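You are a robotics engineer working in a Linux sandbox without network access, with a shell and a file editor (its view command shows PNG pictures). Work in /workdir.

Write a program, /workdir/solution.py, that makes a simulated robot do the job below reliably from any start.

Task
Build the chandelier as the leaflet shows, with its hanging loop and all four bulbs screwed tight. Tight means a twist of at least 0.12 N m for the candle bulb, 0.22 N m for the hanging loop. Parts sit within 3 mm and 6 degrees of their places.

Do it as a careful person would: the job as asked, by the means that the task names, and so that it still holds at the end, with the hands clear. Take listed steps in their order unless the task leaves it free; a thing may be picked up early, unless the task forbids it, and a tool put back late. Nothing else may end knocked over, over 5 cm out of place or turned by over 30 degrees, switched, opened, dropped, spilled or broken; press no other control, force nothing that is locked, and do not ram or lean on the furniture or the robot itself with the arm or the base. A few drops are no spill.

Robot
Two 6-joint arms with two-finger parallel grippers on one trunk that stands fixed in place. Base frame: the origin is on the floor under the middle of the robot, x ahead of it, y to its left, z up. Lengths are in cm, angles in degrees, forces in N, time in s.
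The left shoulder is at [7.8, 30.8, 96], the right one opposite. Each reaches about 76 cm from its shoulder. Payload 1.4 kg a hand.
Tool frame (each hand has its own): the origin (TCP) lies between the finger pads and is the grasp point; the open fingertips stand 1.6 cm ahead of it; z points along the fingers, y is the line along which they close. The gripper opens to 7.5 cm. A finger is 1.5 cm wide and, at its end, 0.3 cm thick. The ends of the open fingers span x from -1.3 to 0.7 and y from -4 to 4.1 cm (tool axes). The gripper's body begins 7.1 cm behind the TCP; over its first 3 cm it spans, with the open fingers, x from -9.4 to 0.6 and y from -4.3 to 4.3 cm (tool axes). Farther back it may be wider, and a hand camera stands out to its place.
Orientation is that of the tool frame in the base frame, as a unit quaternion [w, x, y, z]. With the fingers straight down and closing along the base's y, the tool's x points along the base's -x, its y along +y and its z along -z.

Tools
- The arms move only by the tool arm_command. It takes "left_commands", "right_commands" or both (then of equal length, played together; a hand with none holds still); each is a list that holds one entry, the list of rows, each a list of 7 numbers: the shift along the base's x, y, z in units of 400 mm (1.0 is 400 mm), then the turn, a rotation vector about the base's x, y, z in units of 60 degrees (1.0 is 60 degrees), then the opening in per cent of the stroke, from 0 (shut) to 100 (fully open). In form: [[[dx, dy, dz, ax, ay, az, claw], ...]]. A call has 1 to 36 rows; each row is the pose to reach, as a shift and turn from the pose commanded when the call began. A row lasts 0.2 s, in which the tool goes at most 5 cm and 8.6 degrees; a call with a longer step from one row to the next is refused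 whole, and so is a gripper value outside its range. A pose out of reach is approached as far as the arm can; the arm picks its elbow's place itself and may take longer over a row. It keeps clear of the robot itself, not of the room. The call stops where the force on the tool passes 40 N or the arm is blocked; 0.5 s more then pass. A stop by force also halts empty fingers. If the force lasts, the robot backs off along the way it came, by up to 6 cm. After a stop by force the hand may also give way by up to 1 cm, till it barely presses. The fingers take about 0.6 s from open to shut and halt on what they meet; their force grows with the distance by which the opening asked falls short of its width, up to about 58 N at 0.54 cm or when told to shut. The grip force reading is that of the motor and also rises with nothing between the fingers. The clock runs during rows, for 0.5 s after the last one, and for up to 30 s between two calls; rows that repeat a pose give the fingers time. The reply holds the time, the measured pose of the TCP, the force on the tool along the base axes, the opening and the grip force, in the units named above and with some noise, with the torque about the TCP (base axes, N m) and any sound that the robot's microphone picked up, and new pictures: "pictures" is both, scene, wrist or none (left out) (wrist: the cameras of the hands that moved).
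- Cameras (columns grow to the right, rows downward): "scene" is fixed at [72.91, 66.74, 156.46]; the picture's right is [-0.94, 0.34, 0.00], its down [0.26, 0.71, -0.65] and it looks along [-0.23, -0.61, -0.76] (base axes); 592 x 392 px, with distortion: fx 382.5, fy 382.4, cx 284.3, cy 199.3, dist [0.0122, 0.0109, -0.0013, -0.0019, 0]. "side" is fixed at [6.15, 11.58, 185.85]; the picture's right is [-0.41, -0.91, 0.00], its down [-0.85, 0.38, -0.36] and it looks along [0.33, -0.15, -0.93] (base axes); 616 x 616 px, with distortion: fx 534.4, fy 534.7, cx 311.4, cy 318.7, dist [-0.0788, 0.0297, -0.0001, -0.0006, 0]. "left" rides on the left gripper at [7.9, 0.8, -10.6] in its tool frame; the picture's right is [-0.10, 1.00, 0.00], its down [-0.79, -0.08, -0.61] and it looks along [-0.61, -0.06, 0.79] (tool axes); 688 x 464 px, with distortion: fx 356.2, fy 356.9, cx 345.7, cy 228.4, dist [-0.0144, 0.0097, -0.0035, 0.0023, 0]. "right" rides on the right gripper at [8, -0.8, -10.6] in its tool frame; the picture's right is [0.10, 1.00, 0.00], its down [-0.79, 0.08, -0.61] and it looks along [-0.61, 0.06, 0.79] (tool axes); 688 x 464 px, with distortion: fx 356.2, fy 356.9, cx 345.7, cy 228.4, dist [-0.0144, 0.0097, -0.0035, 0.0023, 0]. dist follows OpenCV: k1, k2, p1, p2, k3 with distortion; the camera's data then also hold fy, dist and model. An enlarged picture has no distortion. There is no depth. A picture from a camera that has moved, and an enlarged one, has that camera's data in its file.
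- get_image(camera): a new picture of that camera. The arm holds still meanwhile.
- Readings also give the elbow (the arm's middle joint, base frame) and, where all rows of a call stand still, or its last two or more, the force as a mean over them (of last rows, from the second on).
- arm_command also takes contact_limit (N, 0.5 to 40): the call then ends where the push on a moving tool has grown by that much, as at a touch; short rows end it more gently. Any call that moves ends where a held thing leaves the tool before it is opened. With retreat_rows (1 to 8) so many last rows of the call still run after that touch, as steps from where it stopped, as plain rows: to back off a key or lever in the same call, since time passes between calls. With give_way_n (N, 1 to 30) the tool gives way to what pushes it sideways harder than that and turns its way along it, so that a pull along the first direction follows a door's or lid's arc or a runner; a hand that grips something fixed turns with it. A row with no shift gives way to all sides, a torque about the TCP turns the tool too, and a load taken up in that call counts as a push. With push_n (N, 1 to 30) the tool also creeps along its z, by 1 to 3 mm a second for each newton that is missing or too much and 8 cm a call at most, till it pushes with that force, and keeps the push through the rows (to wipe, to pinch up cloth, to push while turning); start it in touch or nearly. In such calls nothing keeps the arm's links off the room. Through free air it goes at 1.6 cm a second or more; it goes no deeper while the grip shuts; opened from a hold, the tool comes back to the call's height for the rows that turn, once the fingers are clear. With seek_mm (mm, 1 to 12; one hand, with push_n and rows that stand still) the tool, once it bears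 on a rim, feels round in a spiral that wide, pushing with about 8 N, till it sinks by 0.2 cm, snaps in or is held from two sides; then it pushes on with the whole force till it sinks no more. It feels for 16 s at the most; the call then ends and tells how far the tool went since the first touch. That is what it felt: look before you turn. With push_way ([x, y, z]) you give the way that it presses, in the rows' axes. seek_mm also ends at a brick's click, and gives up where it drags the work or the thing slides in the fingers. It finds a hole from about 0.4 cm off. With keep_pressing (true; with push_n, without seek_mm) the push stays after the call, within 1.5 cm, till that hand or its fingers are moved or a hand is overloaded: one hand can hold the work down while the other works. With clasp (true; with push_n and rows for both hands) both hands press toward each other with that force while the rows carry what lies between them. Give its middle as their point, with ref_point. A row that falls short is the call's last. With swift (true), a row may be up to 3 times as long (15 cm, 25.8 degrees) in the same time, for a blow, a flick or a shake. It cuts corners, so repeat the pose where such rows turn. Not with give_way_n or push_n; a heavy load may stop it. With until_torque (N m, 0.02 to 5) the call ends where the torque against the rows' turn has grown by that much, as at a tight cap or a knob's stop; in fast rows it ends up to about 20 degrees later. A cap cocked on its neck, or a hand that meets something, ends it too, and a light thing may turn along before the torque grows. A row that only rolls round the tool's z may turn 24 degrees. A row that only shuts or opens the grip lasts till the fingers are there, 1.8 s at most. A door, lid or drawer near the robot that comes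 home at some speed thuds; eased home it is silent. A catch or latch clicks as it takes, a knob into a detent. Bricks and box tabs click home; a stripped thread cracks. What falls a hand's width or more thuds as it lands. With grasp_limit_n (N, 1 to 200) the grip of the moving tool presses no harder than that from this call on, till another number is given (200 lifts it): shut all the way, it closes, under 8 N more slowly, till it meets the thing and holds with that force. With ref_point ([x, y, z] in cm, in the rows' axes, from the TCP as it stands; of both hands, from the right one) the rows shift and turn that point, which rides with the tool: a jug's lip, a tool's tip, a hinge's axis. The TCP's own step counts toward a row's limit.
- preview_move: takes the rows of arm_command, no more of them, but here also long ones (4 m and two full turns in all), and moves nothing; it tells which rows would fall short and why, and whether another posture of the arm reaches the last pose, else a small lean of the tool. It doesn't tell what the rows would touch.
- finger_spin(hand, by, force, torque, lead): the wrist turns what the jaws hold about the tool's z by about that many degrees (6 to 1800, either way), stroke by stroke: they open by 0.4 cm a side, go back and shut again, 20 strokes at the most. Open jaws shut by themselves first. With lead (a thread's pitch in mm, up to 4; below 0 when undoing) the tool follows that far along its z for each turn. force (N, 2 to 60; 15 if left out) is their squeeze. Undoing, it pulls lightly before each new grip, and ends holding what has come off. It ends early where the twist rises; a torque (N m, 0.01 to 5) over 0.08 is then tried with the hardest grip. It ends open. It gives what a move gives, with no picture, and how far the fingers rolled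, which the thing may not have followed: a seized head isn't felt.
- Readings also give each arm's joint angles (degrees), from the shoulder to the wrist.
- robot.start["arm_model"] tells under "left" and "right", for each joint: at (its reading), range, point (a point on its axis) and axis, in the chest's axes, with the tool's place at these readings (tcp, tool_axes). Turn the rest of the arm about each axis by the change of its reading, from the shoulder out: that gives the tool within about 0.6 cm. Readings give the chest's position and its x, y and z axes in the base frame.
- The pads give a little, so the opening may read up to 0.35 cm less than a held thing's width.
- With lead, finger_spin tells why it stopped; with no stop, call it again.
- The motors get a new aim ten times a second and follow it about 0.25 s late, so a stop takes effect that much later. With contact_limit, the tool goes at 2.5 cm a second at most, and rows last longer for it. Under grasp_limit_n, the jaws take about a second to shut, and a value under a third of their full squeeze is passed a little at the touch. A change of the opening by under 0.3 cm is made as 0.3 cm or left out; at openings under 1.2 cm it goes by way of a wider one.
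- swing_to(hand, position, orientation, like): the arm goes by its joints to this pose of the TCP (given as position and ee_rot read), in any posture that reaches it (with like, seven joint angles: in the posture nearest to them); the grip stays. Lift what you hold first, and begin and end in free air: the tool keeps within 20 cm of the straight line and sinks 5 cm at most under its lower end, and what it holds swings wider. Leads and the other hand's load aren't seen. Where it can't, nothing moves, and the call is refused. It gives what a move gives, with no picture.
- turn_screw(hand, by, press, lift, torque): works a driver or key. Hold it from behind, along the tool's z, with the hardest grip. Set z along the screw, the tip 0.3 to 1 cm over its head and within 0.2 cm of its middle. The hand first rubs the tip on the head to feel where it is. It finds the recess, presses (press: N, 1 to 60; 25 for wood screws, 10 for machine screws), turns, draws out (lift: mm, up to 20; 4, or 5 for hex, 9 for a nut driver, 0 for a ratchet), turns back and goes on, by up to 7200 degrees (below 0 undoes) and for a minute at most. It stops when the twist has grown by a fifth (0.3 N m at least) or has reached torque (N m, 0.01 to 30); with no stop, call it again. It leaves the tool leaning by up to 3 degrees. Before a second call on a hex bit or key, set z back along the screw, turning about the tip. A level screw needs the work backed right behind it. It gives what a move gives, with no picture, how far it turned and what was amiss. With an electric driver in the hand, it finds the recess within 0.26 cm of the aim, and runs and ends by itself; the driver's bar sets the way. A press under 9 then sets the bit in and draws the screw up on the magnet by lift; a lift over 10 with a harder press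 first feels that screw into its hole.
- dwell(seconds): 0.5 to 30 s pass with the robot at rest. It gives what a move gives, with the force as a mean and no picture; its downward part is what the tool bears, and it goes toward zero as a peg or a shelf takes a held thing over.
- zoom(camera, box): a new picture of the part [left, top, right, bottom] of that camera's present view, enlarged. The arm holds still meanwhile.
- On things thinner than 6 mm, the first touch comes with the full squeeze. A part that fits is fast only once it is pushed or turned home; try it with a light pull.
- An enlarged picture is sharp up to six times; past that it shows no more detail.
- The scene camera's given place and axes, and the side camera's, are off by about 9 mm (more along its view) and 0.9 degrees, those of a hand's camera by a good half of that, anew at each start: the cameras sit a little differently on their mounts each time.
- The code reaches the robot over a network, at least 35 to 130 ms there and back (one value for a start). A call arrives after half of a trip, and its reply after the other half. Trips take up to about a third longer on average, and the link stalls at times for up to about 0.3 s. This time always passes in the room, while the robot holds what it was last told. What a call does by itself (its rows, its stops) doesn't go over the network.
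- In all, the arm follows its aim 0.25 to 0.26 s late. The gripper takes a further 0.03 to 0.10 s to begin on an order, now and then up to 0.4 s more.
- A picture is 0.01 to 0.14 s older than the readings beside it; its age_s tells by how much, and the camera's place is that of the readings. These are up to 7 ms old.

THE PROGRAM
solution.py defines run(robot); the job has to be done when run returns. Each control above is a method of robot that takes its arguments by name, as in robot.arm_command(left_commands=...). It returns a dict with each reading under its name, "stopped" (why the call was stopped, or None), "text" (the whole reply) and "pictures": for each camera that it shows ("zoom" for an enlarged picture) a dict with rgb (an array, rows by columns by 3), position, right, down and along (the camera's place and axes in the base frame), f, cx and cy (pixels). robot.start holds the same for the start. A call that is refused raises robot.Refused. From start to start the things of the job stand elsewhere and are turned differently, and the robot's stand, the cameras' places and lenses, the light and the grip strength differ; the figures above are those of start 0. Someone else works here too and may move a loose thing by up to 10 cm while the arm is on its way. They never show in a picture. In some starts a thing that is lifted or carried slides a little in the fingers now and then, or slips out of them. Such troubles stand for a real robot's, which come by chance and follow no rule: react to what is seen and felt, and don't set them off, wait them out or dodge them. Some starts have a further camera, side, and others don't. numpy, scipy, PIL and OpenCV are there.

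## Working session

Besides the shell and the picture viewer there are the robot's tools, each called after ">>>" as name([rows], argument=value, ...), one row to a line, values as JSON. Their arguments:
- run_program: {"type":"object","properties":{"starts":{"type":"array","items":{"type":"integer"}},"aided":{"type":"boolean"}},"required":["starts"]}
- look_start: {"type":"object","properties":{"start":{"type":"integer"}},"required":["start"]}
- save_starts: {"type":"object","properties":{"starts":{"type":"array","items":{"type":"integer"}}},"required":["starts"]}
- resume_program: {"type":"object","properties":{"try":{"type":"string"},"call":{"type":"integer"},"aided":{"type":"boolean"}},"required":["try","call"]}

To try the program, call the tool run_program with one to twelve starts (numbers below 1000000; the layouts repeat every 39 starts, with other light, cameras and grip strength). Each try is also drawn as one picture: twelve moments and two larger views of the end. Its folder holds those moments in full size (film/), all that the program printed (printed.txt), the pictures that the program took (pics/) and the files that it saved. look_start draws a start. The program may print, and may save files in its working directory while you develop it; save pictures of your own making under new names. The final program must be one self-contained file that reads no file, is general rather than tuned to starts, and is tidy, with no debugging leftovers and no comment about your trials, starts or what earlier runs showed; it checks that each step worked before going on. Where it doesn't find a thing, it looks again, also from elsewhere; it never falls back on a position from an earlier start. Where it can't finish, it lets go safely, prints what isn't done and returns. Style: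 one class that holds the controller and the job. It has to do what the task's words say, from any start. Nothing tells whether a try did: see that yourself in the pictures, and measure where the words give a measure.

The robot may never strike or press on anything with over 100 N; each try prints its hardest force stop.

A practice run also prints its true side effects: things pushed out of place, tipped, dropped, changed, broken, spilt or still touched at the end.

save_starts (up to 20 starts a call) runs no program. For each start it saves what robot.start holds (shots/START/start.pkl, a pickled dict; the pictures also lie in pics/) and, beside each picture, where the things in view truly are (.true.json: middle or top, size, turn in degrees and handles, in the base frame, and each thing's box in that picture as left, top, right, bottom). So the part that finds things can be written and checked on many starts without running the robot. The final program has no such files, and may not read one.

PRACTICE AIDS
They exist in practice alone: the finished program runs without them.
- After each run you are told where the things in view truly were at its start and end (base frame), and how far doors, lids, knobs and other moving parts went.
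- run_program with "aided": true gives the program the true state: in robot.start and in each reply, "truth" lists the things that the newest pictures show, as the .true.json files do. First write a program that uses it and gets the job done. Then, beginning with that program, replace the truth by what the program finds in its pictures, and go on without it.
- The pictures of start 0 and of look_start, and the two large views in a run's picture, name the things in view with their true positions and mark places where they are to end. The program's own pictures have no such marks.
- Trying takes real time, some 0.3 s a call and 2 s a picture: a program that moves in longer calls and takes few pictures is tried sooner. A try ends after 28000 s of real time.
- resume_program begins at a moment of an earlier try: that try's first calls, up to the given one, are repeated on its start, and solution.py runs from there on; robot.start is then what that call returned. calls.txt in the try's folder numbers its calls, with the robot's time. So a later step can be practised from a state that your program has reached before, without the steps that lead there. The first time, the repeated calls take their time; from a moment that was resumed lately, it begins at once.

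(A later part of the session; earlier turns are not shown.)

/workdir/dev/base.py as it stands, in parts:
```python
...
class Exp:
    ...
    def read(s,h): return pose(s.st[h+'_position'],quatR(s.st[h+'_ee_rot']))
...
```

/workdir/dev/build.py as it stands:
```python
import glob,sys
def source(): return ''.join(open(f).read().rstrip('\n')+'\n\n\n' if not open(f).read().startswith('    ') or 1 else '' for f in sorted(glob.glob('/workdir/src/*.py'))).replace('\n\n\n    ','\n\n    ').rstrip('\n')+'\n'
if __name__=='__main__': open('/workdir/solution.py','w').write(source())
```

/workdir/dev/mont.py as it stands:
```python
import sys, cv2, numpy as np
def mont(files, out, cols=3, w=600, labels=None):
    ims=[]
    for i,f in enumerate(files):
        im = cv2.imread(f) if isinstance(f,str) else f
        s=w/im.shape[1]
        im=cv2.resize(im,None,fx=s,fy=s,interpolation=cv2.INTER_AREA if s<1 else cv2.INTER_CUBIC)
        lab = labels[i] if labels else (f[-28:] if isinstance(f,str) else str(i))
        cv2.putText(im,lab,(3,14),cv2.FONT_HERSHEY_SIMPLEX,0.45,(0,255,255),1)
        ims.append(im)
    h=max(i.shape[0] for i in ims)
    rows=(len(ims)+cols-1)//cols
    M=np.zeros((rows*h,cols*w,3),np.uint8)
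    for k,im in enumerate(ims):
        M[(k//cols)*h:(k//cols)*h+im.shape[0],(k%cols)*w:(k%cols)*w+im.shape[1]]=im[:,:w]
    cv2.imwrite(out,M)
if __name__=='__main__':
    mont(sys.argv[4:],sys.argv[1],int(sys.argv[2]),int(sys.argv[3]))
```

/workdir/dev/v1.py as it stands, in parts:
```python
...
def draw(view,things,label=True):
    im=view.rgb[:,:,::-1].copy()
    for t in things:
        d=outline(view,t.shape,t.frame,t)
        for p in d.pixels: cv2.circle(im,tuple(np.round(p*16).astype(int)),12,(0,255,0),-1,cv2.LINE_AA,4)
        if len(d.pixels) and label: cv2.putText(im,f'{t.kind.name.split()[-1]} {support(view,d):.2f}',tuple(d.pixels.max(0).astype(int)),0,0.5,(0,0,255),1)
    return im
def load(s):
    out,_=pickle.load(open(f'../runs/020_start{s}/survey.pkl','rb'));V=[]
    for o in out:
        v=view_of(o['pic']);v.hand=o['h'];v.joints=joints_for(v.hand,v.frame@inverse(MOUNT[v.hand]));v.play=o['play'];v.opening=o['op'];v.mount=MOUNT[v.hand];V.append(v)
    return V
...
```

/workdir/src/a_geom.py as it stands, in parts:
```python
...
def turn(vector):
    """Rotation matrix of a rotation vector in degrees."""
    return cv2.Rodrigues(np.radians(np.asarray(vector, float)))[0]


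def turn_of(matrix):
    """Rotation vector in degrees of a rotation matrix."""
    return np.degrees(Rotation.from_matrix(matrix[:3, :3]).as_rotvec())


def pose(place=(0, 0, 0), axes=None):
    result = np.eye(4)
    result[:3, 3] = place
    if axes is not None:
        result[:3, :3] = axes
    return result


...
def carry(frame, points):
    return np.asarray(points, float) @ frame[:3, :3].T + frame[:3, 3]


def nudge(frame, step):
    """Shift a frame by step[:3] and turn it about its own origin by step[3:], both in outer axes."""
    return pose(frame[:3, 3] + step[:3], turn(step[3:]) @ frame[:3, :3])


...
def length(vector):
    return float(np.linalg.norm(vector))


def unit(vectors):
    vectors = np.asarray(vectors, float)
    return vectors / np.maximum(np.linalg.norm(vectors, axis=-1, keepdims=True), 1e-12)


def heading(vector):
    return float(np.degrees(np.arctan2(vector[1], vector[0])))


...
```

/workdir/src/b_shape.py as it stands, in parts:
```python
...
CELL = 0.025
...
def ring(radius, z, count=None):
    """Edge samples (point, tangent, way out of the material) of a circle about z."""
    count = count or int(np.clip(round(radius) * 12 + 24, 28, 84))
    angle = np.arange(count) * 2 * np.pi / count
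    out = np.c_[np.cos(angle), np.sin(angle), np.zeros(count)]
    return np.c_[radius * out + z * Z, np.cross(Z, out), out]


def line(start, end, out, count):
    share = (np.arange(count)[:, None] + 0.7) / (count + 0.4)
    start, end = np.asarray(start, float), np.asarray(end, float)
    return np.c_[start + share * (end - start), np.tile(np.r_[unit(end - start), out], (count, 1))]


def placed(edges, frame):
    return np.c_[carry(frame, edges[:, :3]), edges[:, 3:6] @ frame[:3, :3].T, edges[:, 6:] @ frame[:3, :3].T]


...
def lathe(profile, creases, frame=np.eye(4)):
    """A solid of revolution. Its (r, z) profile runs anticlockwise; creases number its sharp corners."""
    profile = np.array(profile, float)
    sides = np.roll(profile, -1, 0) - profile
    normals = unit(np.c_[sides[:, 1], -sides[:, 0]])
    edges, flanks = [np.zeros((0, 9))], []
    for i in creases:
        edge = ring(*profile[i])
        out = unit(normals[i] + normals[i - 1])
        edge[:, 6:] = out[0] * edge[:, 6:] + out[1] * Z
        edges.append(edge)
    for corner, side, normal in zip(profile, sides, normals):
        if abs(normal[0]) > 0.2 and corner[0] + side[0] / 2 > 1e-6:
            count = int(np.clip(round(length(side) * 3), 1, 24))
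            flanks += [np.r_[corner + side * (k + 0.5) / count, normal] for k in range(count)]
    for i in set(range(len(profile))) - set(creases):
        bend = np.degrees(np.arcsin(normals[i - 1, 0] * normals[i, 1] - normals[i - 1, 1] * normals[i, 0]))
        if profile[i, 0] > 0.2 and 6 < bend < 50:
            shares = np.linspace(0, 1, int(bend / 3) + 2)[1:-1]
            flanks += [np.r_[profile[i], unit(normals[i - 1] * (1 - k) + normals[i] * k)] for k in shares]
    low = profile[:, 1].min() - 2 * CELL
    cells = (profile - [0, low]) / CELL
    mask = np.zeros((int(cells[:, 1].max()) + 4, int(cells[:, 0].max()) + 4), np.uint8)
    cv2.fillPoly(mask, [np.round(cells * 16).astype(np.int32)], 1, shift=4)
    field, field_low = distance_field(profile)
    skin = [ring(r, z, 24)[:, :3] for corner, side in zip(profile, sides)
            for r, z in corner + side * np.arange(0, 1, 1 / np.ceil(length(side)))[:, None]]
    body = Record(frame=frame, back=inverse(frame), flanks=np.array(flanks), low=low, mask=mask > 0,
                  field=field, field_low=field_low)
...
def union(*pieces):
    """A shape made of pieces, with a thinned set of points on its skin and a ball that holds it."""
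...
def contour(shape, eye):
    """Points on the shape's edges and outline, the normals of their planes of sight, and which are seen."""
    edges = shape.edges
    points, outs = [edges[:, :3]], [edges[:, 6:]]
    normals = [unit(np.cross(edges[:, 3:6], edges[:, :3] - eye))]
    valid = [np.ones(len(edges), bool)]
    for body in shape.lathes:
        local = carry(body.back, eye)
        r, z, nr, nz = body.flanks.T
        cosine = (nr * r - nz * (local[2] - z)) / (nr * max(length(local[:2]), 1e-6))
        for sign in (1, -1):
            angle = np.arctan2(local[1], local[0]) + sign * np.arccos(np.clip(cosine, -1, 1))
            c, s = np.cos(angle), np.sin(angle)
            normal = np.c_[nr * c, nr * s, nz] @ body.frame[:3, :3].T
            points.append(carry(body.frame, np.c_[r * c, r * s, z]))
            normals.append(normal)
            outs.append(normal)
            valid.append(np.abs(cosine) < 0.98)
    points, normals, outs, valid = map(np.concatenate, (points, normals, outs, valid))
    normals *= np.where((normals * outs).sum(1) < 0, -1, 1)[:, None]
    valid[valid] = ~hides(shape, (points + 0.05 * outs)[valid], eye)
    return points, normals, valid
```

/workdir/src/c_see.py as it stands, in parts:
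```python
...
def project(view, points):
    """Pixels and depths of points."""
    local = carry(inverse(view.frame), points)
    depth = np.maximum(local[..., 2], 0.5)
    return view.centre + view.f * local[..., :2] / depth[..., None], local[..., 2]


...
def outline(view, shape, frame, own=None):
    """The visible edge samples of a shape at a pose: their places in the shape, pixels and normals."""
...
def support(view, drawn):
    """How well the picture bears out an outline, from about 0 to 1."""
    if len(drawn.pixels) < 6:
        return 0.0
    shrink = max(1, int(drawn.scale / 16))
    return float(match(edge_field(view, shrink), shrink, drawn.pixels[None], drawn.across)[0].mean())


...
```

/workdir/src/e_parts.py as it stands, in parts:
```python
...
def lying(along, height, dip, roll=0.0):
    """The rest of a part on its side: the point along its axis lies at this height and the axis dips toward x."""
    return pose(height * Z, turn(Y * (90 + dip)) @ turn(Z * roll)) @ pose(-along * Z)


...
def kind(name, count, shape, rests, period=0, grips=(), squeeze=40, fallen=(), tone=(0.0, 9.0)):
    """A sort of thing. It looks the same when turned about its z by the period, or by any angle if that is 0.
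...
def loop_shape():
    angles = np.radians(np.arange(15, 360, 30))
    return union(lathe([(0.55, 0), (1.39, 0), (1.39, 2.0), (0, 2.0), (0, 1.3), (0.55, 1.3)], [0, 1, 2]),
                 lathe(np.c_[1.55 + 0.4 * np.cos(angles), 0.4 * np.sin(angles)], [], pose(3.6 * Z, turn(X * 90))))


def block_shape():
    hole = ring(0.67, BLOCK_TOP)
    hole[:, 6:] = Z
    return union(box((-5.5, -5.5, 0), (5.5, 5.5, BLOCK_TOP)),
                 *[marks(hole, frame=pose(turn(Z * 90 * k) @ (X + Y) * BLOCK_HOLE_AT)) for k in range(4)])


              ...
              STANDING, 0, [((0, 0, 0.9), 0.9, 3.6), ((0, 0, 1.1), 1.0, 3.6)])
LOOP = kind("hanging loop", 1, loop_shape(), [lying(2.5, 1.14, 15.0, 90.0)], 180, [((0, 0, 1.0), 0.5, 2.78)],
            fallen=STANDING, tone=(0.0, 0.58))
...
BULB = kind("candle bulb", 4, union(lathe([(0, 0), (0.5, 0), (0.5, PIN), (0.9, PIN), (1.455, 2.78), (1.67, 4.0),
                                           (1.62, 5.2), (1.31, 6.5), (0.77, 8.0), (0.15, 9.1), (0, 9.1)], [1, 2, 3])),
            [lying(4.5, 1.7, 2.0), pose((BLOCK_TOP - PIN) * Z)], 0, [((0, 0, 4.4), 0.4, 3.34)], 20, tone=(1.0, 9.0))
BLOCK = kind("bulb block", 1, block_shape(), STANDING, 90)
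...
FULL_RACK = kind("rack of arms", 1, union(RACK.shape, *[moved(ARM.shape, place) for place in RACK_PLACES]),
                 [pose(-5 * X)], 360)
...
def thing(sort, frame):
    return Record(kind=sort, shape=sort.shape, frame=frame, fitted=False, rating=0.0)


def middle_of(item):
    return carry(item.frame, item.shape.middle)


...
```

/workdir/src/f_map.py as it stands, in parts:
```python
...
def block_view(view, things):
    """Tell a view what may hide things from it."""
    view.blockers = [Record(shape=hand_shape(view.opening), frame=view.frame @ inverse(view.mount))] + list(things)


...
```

```bash
cd /workdir/dev; cat > v2.py <<'E'
"crops of things in the survey maps: python v2.py name starts..."
from v1 import *
ALL={q.name:q for q in AT_START+(LEAFLET,RACK,ARM)}
def getmap(s):
    V,T,err=pickle.load(open(f'/tmp/map{s}.pkl','rb'));T=[thing(ALL[n],f) for n,f in T]
    for v in V: v.maps={};block_view(v,T)
    return V,T,err
def crop(v,t,half,size=200,shape=None,edges=True):
    u,z=project(v,middle_of(t));k=size/(2*half*v.f/z);M=np.array([[k,0,size/2-k*u[0]],[0,k,size/2-k*u[1]]]);im=cv2.warpAffine(v.rgb[:,:,::-1],M,(size,size),flags=cv2.INTER_CUBIC).copy()
    d=outline(v,t.shape,t.frame,t)
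    if edges:
        for p in d.pixels@M[:,:2].T+M[:,2]: cv2.circle(im,tuple(np.round(p*16).astype(int)),12,(0,255,0),-1,cv2.LINE_AA,4)
    return im
def bestviews(V,t,n):
    V=[v for v in V if outline(v,t.shape,t.frame,t).share>0.7];return sorted(V,key=lambda v:length(v.frame[:3,3]-middle_of(t)))[:n]
if __name__=='__main__':
    ims=[];lab=[]
    for s in sys.argv[4:]:
        V,T,_=getmap(s)
        for t in T:
            if sys.argv[1] in t.kind.name:
                for v in bestviews(V,t,int(sys.argv[3])): ims.append(crop(v,t,float(sys.argv[2])));lab.append(f'{s} {support(v,outline(v,t.shape,t.frame,t)):.2f}')
    mont(ims,'m1.png',8,200,lab)
E
OMP_NUM_THREADS=1 python v2.py bulb 6 1 9 1 2 3 7 8 13 17; cp m1.png m2.png;OMP_NUM_THREADS=1 python v2.py loop 4 3 9 1 2 3 7 8 13 17
```

```text
(no output)
```

View /workdir/dev/m2.png

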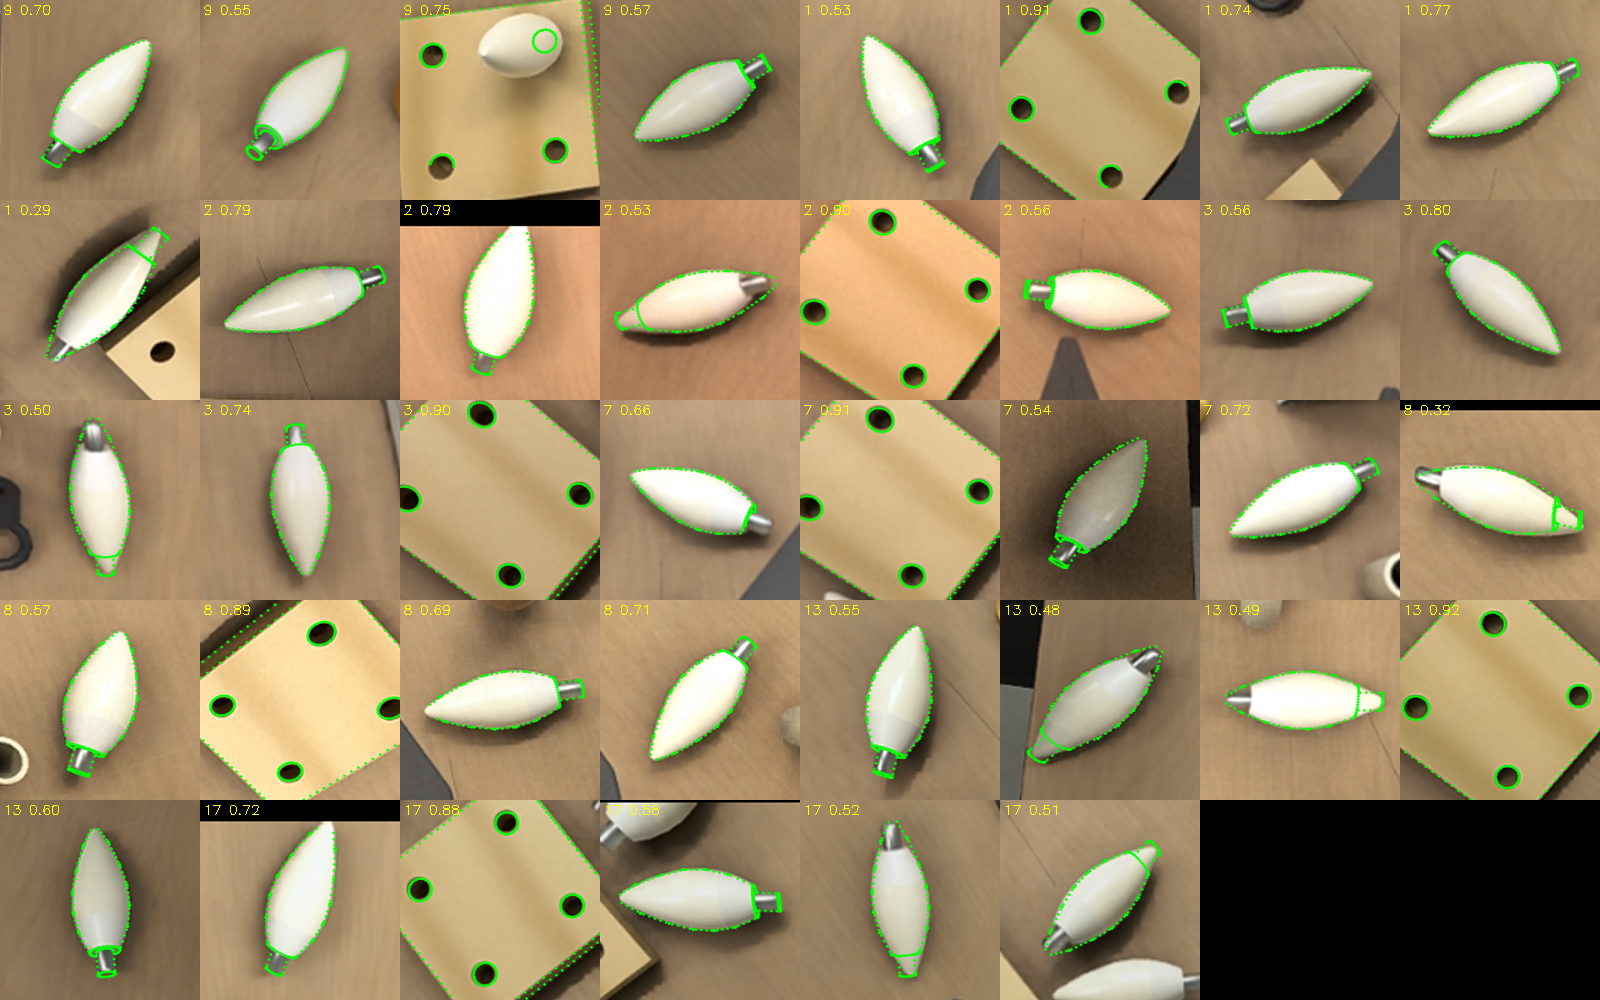

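View /workdir/dev/m1.png

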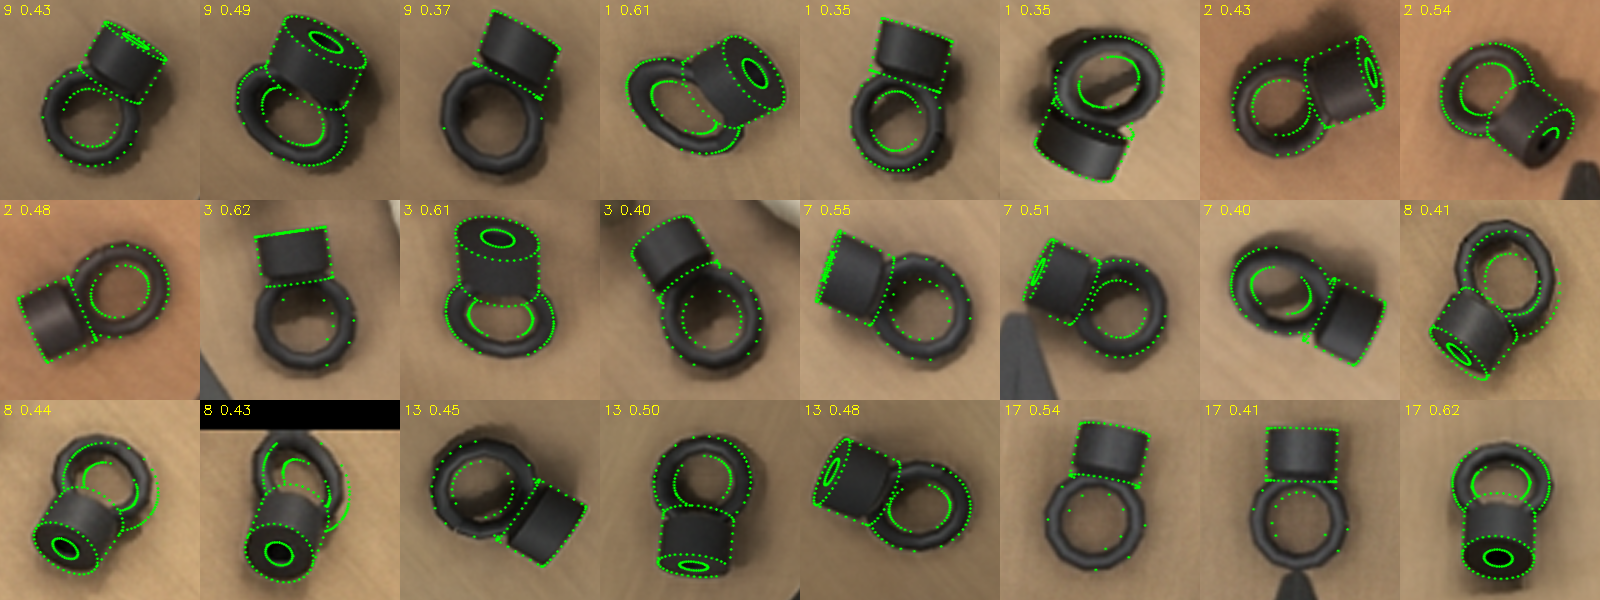

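```bash
cd /workdir; python - <<'E'
s=open('src/b_shape.py').read()
s=s.replace('''    """Edge samples (point, tangent, way out of the material) of a circle about z."""''','''    """Edge samples of a circle about z: point, tangent, way out of the material, and bluntness.

    A blunt edge shows only where it is part of the outline."""''')
s=s.replace("return np.c_[radius * out + z * Z, np.cross(Z, out), out]","return np.c_[radius * out + z * Z, np.cross(Z, out), out, np.zeros(count)]")
s=s.replace("np.tile(np.r_[unit(end - start), out], (count, 1))]","np.tile(np.r_[unit(end - start), out, 0], (count, 1))]")
s=s.replace("    return np.c_[carry(frame, edges[:, :3]), edges[:, 3:6] @ frame[:3, :3].T, edges[:, 6:] @ frame[:3, :3].T]",
"    axes = frame[:3, :3].T\n    return np.c_[carry(frame, edges[:, :3]), edges[:, 3:6] @ axes, edges[:, 6:9] @ axes, edges[:, 9]]")
a=s.index("    edges, flanks = [np.zeros((0, 9))], []");b=s.index("    low = profile[:, 1].min() - 2 * CELL")
s=s[:a]+'''    edges, flanks = [], []
    for i, (corner, side, normal) in enumerate(zip(profile, sides, normals)):
        out = unit(normal + normals[i - 1])
        if i in creases or corner[0] > 0.2 and 0.9 < out @ normal < 0.999:
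            edge = ring(*corner)
            edge[:, 6:9] = out[0] * edge[:, 6:9] + out[1] * Z
            edge[:, 9] = 0 if i in creases else out @ normal
            edges.append(edge)
        if abs(normal[0]) > 0.2 and corner[0] + side[0] / 2 > 1e-6:
            count = int(np.clip(round(length(side) * 3), 1, 24))
            flanks += [np.r_[corner + side * (k + 0.5) / count, normal] for k in range(count)]
'''+s[b:]
s=s.replace("np.zeros((0, 9))","np.zeros((0, 10))")
s=s.replace("points, outs = [edges[:, :3]], [edges[:, 6:]]","points, outs = [edges[:, :3]], [edges[:, 6:9]]")
s=s.replace("    valid = [np.ones(len(edges), bool)]","    valid = [np.abs((normals[0] * outs[0]).sum(1)) >= edges[:, 9]]")
open('src/b_shape.py','w').write(s)
s=open('src/e_parts.py').read()
s=s.replace("hole[:, 6:] = Z","hole[:, 6:9] = Z")
open('src/e_parts.py','w').write(s)
E
cd dev; cat > /tmp/d2.py <<'E'
import sys; sys.path.insert(0,'/workdir/dev')
from v2 import *
V,T,_=getmap(int(sys.argv[1]))
mont([draw(v,T) for v in V],'/workdir/dev/m1.png',5,400)
E
OMP_NUM_THREADS=1 python /tmp/d2.py 7
```

```text
(no output)
```

View /workdir/dev/m1.png

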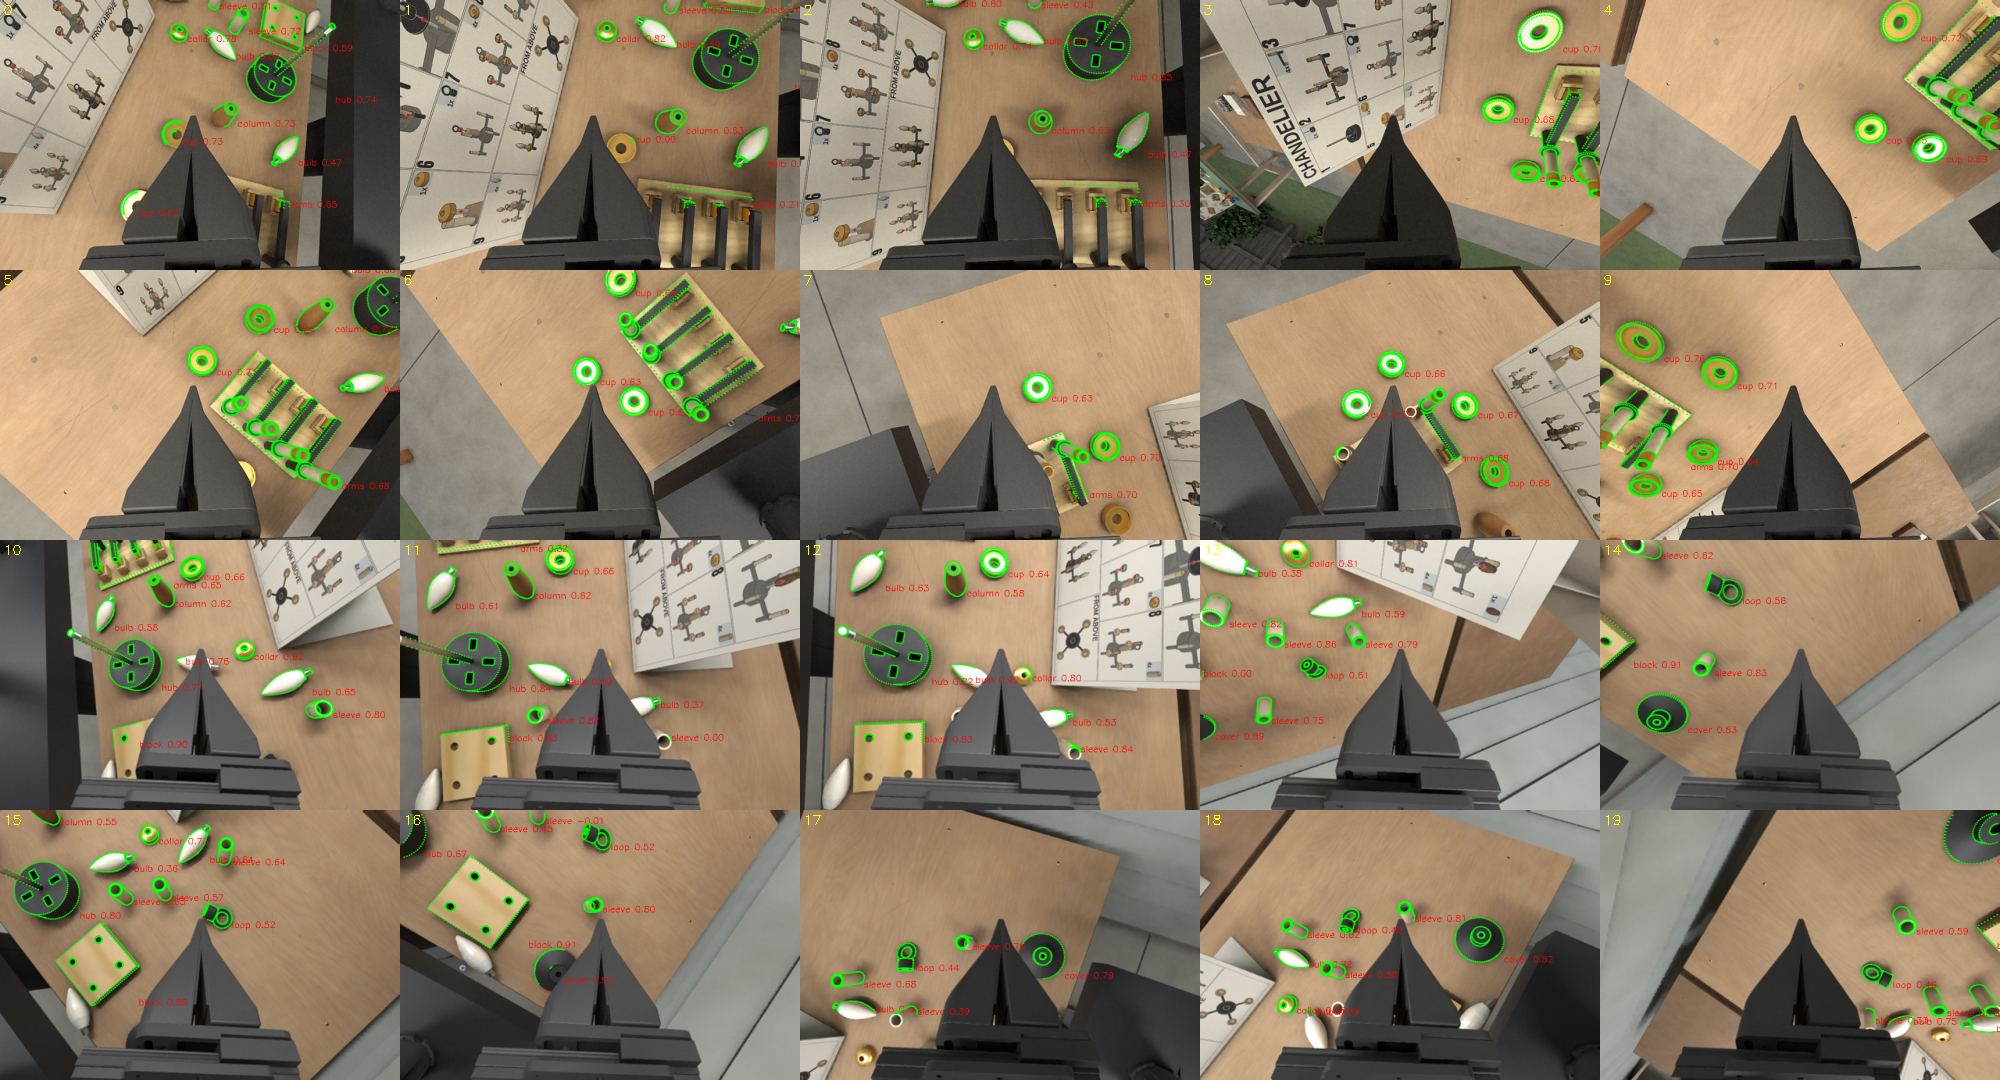

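```bash
cd /workdir/dev; cat > v3.py <<'E'
from v2 import *
from scipy.optimize import least_squares
def loopshape(p):
    R,r,zc,nr,nh=p[:5];angles=np.radians(np.arange(15,360,30))
    return union(lathe([(0.55,0),(nr,0),(nr,nh),(0,nh),(0,1.3),(0.55,1.3)],[0,1]),lathe(np.c_[R+r*np.cos(angles),r*np.sin(angles)],[],pose(zc*Z,turn(X*90))))
D=[]
for s in (9,1,2,3,7,8,13,17):
    V,T,_=getmap(s);t=[t for t in T if t.kind is LOOP][0];vs=bestviews(V,t,5);D.append((s,vs,t))
    for v in vs: v.blockers=[b for b in v.blockers if b is not t]
def score(p,show=False):
    sh=loopshape(p);out=[];ims=[]
    for s,vs,t in D:
        best=None
        for da in((0,) if not show else (0,-15,15)):
            fr=nudge(t.frame,np.r_[0,0,0,0,0,da]);fr=fit(vs,sh,fr,(1,1,1,10,10,10),(0.3,0.25,0.2,0.15,0.15,0.1,0.1));sc=np.mean([support(v,outline(v,sh,fr)) for v in vs])
            if best is None or sc>best[0]: best=(sc,fr)
        sc,fr=best;out.append(sc)
        if show:
            t.frame=fr;print(s,round(sc,2),'dip',np.degrees(np.arcsin(-fr[2,2])).round(1),'roll',np.degrees(np.arcsin(fr[2,0])).round(1),'z0',fr[2,3].round(2),'zring',carry(fr,p[2]*Z)[2].round(2));ims+=[crop(v,Record(shape=sh,frame=fr),4) for v in vs[:3]]
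    if show: mont(ims,'m1.png',8,200)
    return np.mean(out)
p=np.array([1.6,0.38,3.7,1.39,2.0]);score(p,True);b=score(p)
for st in (0.08,0.04,0.02):
    for k in range(5):
        for d in (st,-st):
            while True:
                q=p.copy();q[k]+=d;c=score(q)
                if c>b: p,b=q,c
                else: break
    print(p,b,flush=True)
score(p,True)
E
time OMP_NUM_THREADS=1 python v3.py
```

```text
9 0.63 dip 16.1 roll -0.9 z0 75.78 zring 74.75
1 0.64 dip 15.9 roll -0.6 z0 75.8 zring 74.79
2 0.65 dip 16.2 roll -1.3 z0 75.8 zring 74.76
3 0.66 dip 16.0 roll 1.4 z0 75.81 zring 74.79
7 0.61 dip 16.1 roll 2.5 z0 75.88 zring 74.85
8 0.5 dip 16.0 roll -3.4 z0 75.78 zring 74.76
13 0.63 dip 16.1 roll -1.3 z0 75.78 zring 74.75
17 0.79 dip 15.9 roll -0.4 z0 75.81 zring 74.8
[1.68 0.38 3.54 1.31 2.  ] 0.6723605819046496
[1.68 0.38 3.58 1.31 2.  ] 0.6728408906608819
[1.68 0.36 3.58 1.33 2.02] 0.6753004152327776
9 0.67 dip 15.8 roll 0.4 z0 75.75 zring 74.77
1 0.69 dip 15.7 roll 0.0 z0 75.78 zring 74.81
2 0.68 dip 15.8 roll 0.6 z0 75.79 zring 74.81
3 0.69 dip 15.6 roll -0.4 z0 75.8 zring 74.83
7 0.66 dip 15.4 roll -1.3 z0 75.8 zring 74.85
8 0.56 dip 16.3 roll -9.5 z0 75.93 zring 74.92
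13 0.68 dip 16.1 roll -0.2 z0 75.79 zring 74.8
17 0.81 dip 15.2 roll 0.3 z0 75.77 zring 74.83
real	0m22.149s
user	0m21.637s
sys	0m0.484s
```

View /workdir/dev/m1.png

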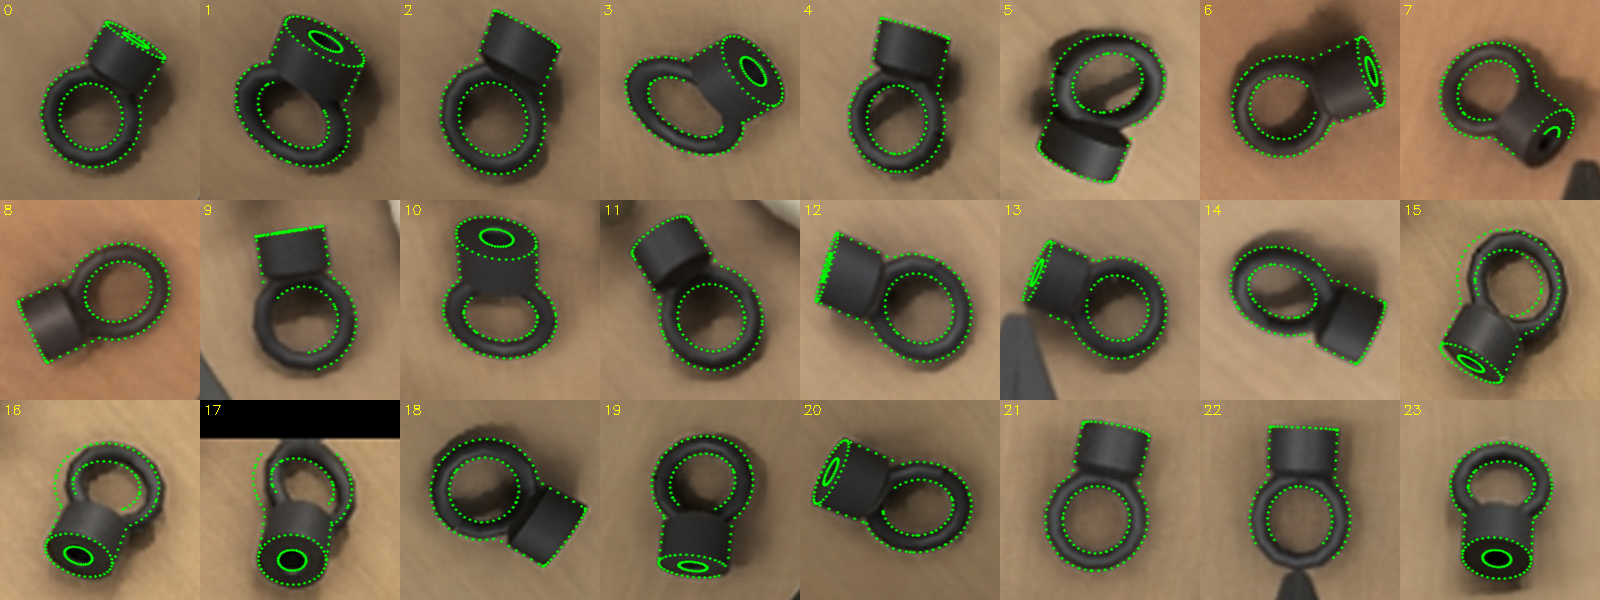

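```bash
cd /workdir; python - <<'E'
s=open('src/e_parts.py').read()
s=s.replace("""lathe([(0.55, 0), (1.39, 0), (1.39, 2.0), (0, 2.0), (0, 1.3), (0.55, 1.3)], [0, 1, 2]),
                 lathe(np.c_[1.55 + 0.4 * np.cos(angles), 0.4 * np.sin(angles)], [], pose(3.6 * Z, turn(X * 90))))""",
"""lathe([(0.55, 0), (1.36, 0), (1.36, 2.0), (0, 2.0), (0, 1.3), (0.55, 1.3)], [0, 1, 2]),
                 lathe(np.c_[1.68 + 0.37 * np.cos(angles), 0.37 * np.sin(angles)], [], pose(3.58 * Z, turn(X * 90))))""")
s=s.replace("[lying(2.5, 1.14, 15.0, 90.0)]","[lying(2.5, 1.11, 15.7, 90.0)]")
open('src/e_parts.py','w').write(s)
E
cd dev; cat > v4.py <<'E'
from v2 import *
V,T,_=getmap(8);t=[t for t in T if t.kind is LOOP][0];vs=bestviews(V,t,5);ims=[]
for v in vs: v.blockers=[b for b in v.blockers if b is not t]
for roll,dip,h in((55,0,1.36),(125,0,1.36),(70,8,1.25),(110,8,1.25)):
  for da in (-10,0,10):
    fr=pose([*carry(t.frame,2.5*Z)[:2],74],turn(Z*(heading(t.frame[:3,2])+da)))@lying(2.5,h,dip,roll)
    fr=fit(vs,t.shape,fr,(1,1,1,10,10,10),(0.5,0.4,0.3,0.25,0.2,0.15,0.15,0.1,0.1));sc=np.mean([support(v,outline(v,t.shape,fr)) for v in vs])
    print(roll,da,round(sc,2),'dip',np.degrees(np.arcsin(-fr[2,2])).round(1),'roll',np.degrees(np.arcsin(fr[2,0])).round(1),'z0',fr[2,3].round(2))
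  ims+=[crop(v,Record(shape=t.shape,frame=fr),4) for v in vs[:4]]
mont(ims,'m1.png',8,200)
for s in (9,1,2,3,7,8,13,17):
    V,T,_=getmap(s)
    for t in T:
        if t.kind in (BULB,BLOCK,FULL_RACK):
            vs=bestviews(V,t,6);best=None
            if not vs: continue
            for fl in ((0,180) if t.kind is BULB else (0,)):
                m=middle_of(t);fr=pose(m,turn(Z*fl))@pose(-m)@t.frame
                fr=fit(vs,t.shape,fr,(1,1,1,10,10,10),(0.5,0.4,0.3,0.25,0.2,0.15,0.15,0.1,0.1),own=t);sc=np.mean([support(v,outline(v,t.shape,fr,t)) for v in vs])
                if best is None or sc>best[0]: best=(sc,fr)
            sc,fr=best
            if t.kind is BULB: print(s,'bulb',round(sc,2),'dip',np.degrees(np.arcsin(-fr[2,2])).round(1),'z',carry(fr,4.5*Z)[2].round(2))
            else: print(s,t.kind.name,round(sc,2),fr[:3,3],turn_of(fr))
E
OMP_NUM_THREADS=1 python v4.py
```

```text
55 -10 0.13 dip 2.0 roll -31.3 z0 75.46
55 0 0.32 dip 2.9 roll -31.1 z0 75.49
55 10 0.31 dip 2.7 roll -35.8 z0 75.38
125 -10 0.15 dip 1.3 roll 34.6 z0 75.58
125 0 0.29 dip 1.1 roll 32.3 z0 75.66
125 10 0.28 dip 1.8 roll 30.5 z0 75.64
70 -10 0.23 dip 7.8 roll -17.8 z0 75.67
70 0 0.41 dip 12.7 roll -22.6 z0 75.9
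70 10 0.28 dip 5.7 roll -30.1 z0 75.53
110 -10 0.24 dip 9.4 roll 17.4 z0 75.59
110 0 0.45 dip 13.5 roll 21.8 z0 75.92
110 10 0.31 dip 5.9 roll 20.5 z0 75.58
9 bulb 0.65 dip 2.4 z 75.63
9 bulb 0.63 dip 2.3 z 75.62
9 rack of arms 0.65 [36.36 25.63 74.01] [-0.14 -0.08 89.62]
9 bulb block 0.76 [ 31.16 -18.89  74.17] [-0.37  0.85 -0.43]
9 bulb 0.63 dip 2.8 z 75.65
1 bulb 0.53 dip 2.6 z 75.68
1 rack of arms 0.65 [35.54 11.13 74.07] [ 0.32 -0.2  89.94]
1 bulb block 0.9 [ 30.65 -33.5   74.22] [ 0.06  0.13 -0.16]
1 bulb 0.62 dip 3.0 z 75.59
1 bulb 0.77 dip 2.5 z 75.64
1 bulb 0.58 dip 2.7 z 75.59
2 bulb 0.72 dip 2.7 z 75.67
2 bulb 0.59 dip 2.2 z 75.67
2 bulb 0.48 dip -1.0 z 75.67
2 rack of arms 0.7 [31.7  16.11 74.06] [ 0.15 -0.11 90.16]
2 bulb block 0.9 [ 26.91 -28.41  74.23] [ 0.43  0.39 -0.05]
2 bulb 0.54 dip -3.8 z 75.72
3 bulb 0.59 dip 1.9 z 75.62
3 bulb 0.64 dip 2.4 z 75.62
3 bulb 0.58 dip 3.7 z 75.65
3 bulb 0.57 dip 3.6 z 75.68
3 rack of arms 0.65 [36.32 26.16 74.01] [ 0.01 -0.18 89.8 ]
3 bulb block 0.87 [ 31.37 -18.45  74.25] [-0.07  0.14 -0.09]
7 bulb 0.48 dip 3.0 z 75.64
7 bulb block 0.87 [ 26.24 -23.59  74.19] [ 0.12 -0.06 89.97]
7 bulb 0.53 dip 4.4 z 75.63
7 rack of arms 0.72 [31.1  20.98 74.06] [-0.   -0.32 89.97]
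7 bulb 0.65 dip 3.1 z 75.67
8 bulb 0.76 dip 3.2 z 75.6
8 rack of arms 0.66 [41.   11.36 74.01] [ 0.31 -0.34 90.14]
8 bulb 0.49 dip 2.4 z 75.66
8 bulb block 0.91 [ 36.27 -33.21  74.14] [-0.1  -0.38  0.01]
8 bulb 0.62 dip 3.2 z 75.63
8 bulb 0.62 dip 2.5 z 75.62
13 bulb 0.53 dip 2.8 z 75.67
13 bulb 0.52 dip 2.6 z 75.62
13 bulb 0.47 dip 2.7 z 75.64
13 rack of arms 0.67 [31.29 11.12 74.06] [ 0.2  -0.17 90.05]
13 bulb block 0.91 [ 26.59 -33.42  74.19] [ 0.02 -0.02  0.07]
13 bulb 0.53 dip 2.3 z 75.54
17 bulb 0.63 dip 2.1 z 75.65
17 bulb block 0.91 [ 36.55 -23.64  74.19] [-0.03 -0.05 -0.05]
17 rack of arms 0.67 [41.42 20.89 73.98] [ 0.03 -0.16 90.  ]
17 bulb 0.62 dip 2.6 z 75.62
17 bulb 0.55 dip 2.2 z 75.66
17 bulb 0.43 dip 2.4 z 75.62
```

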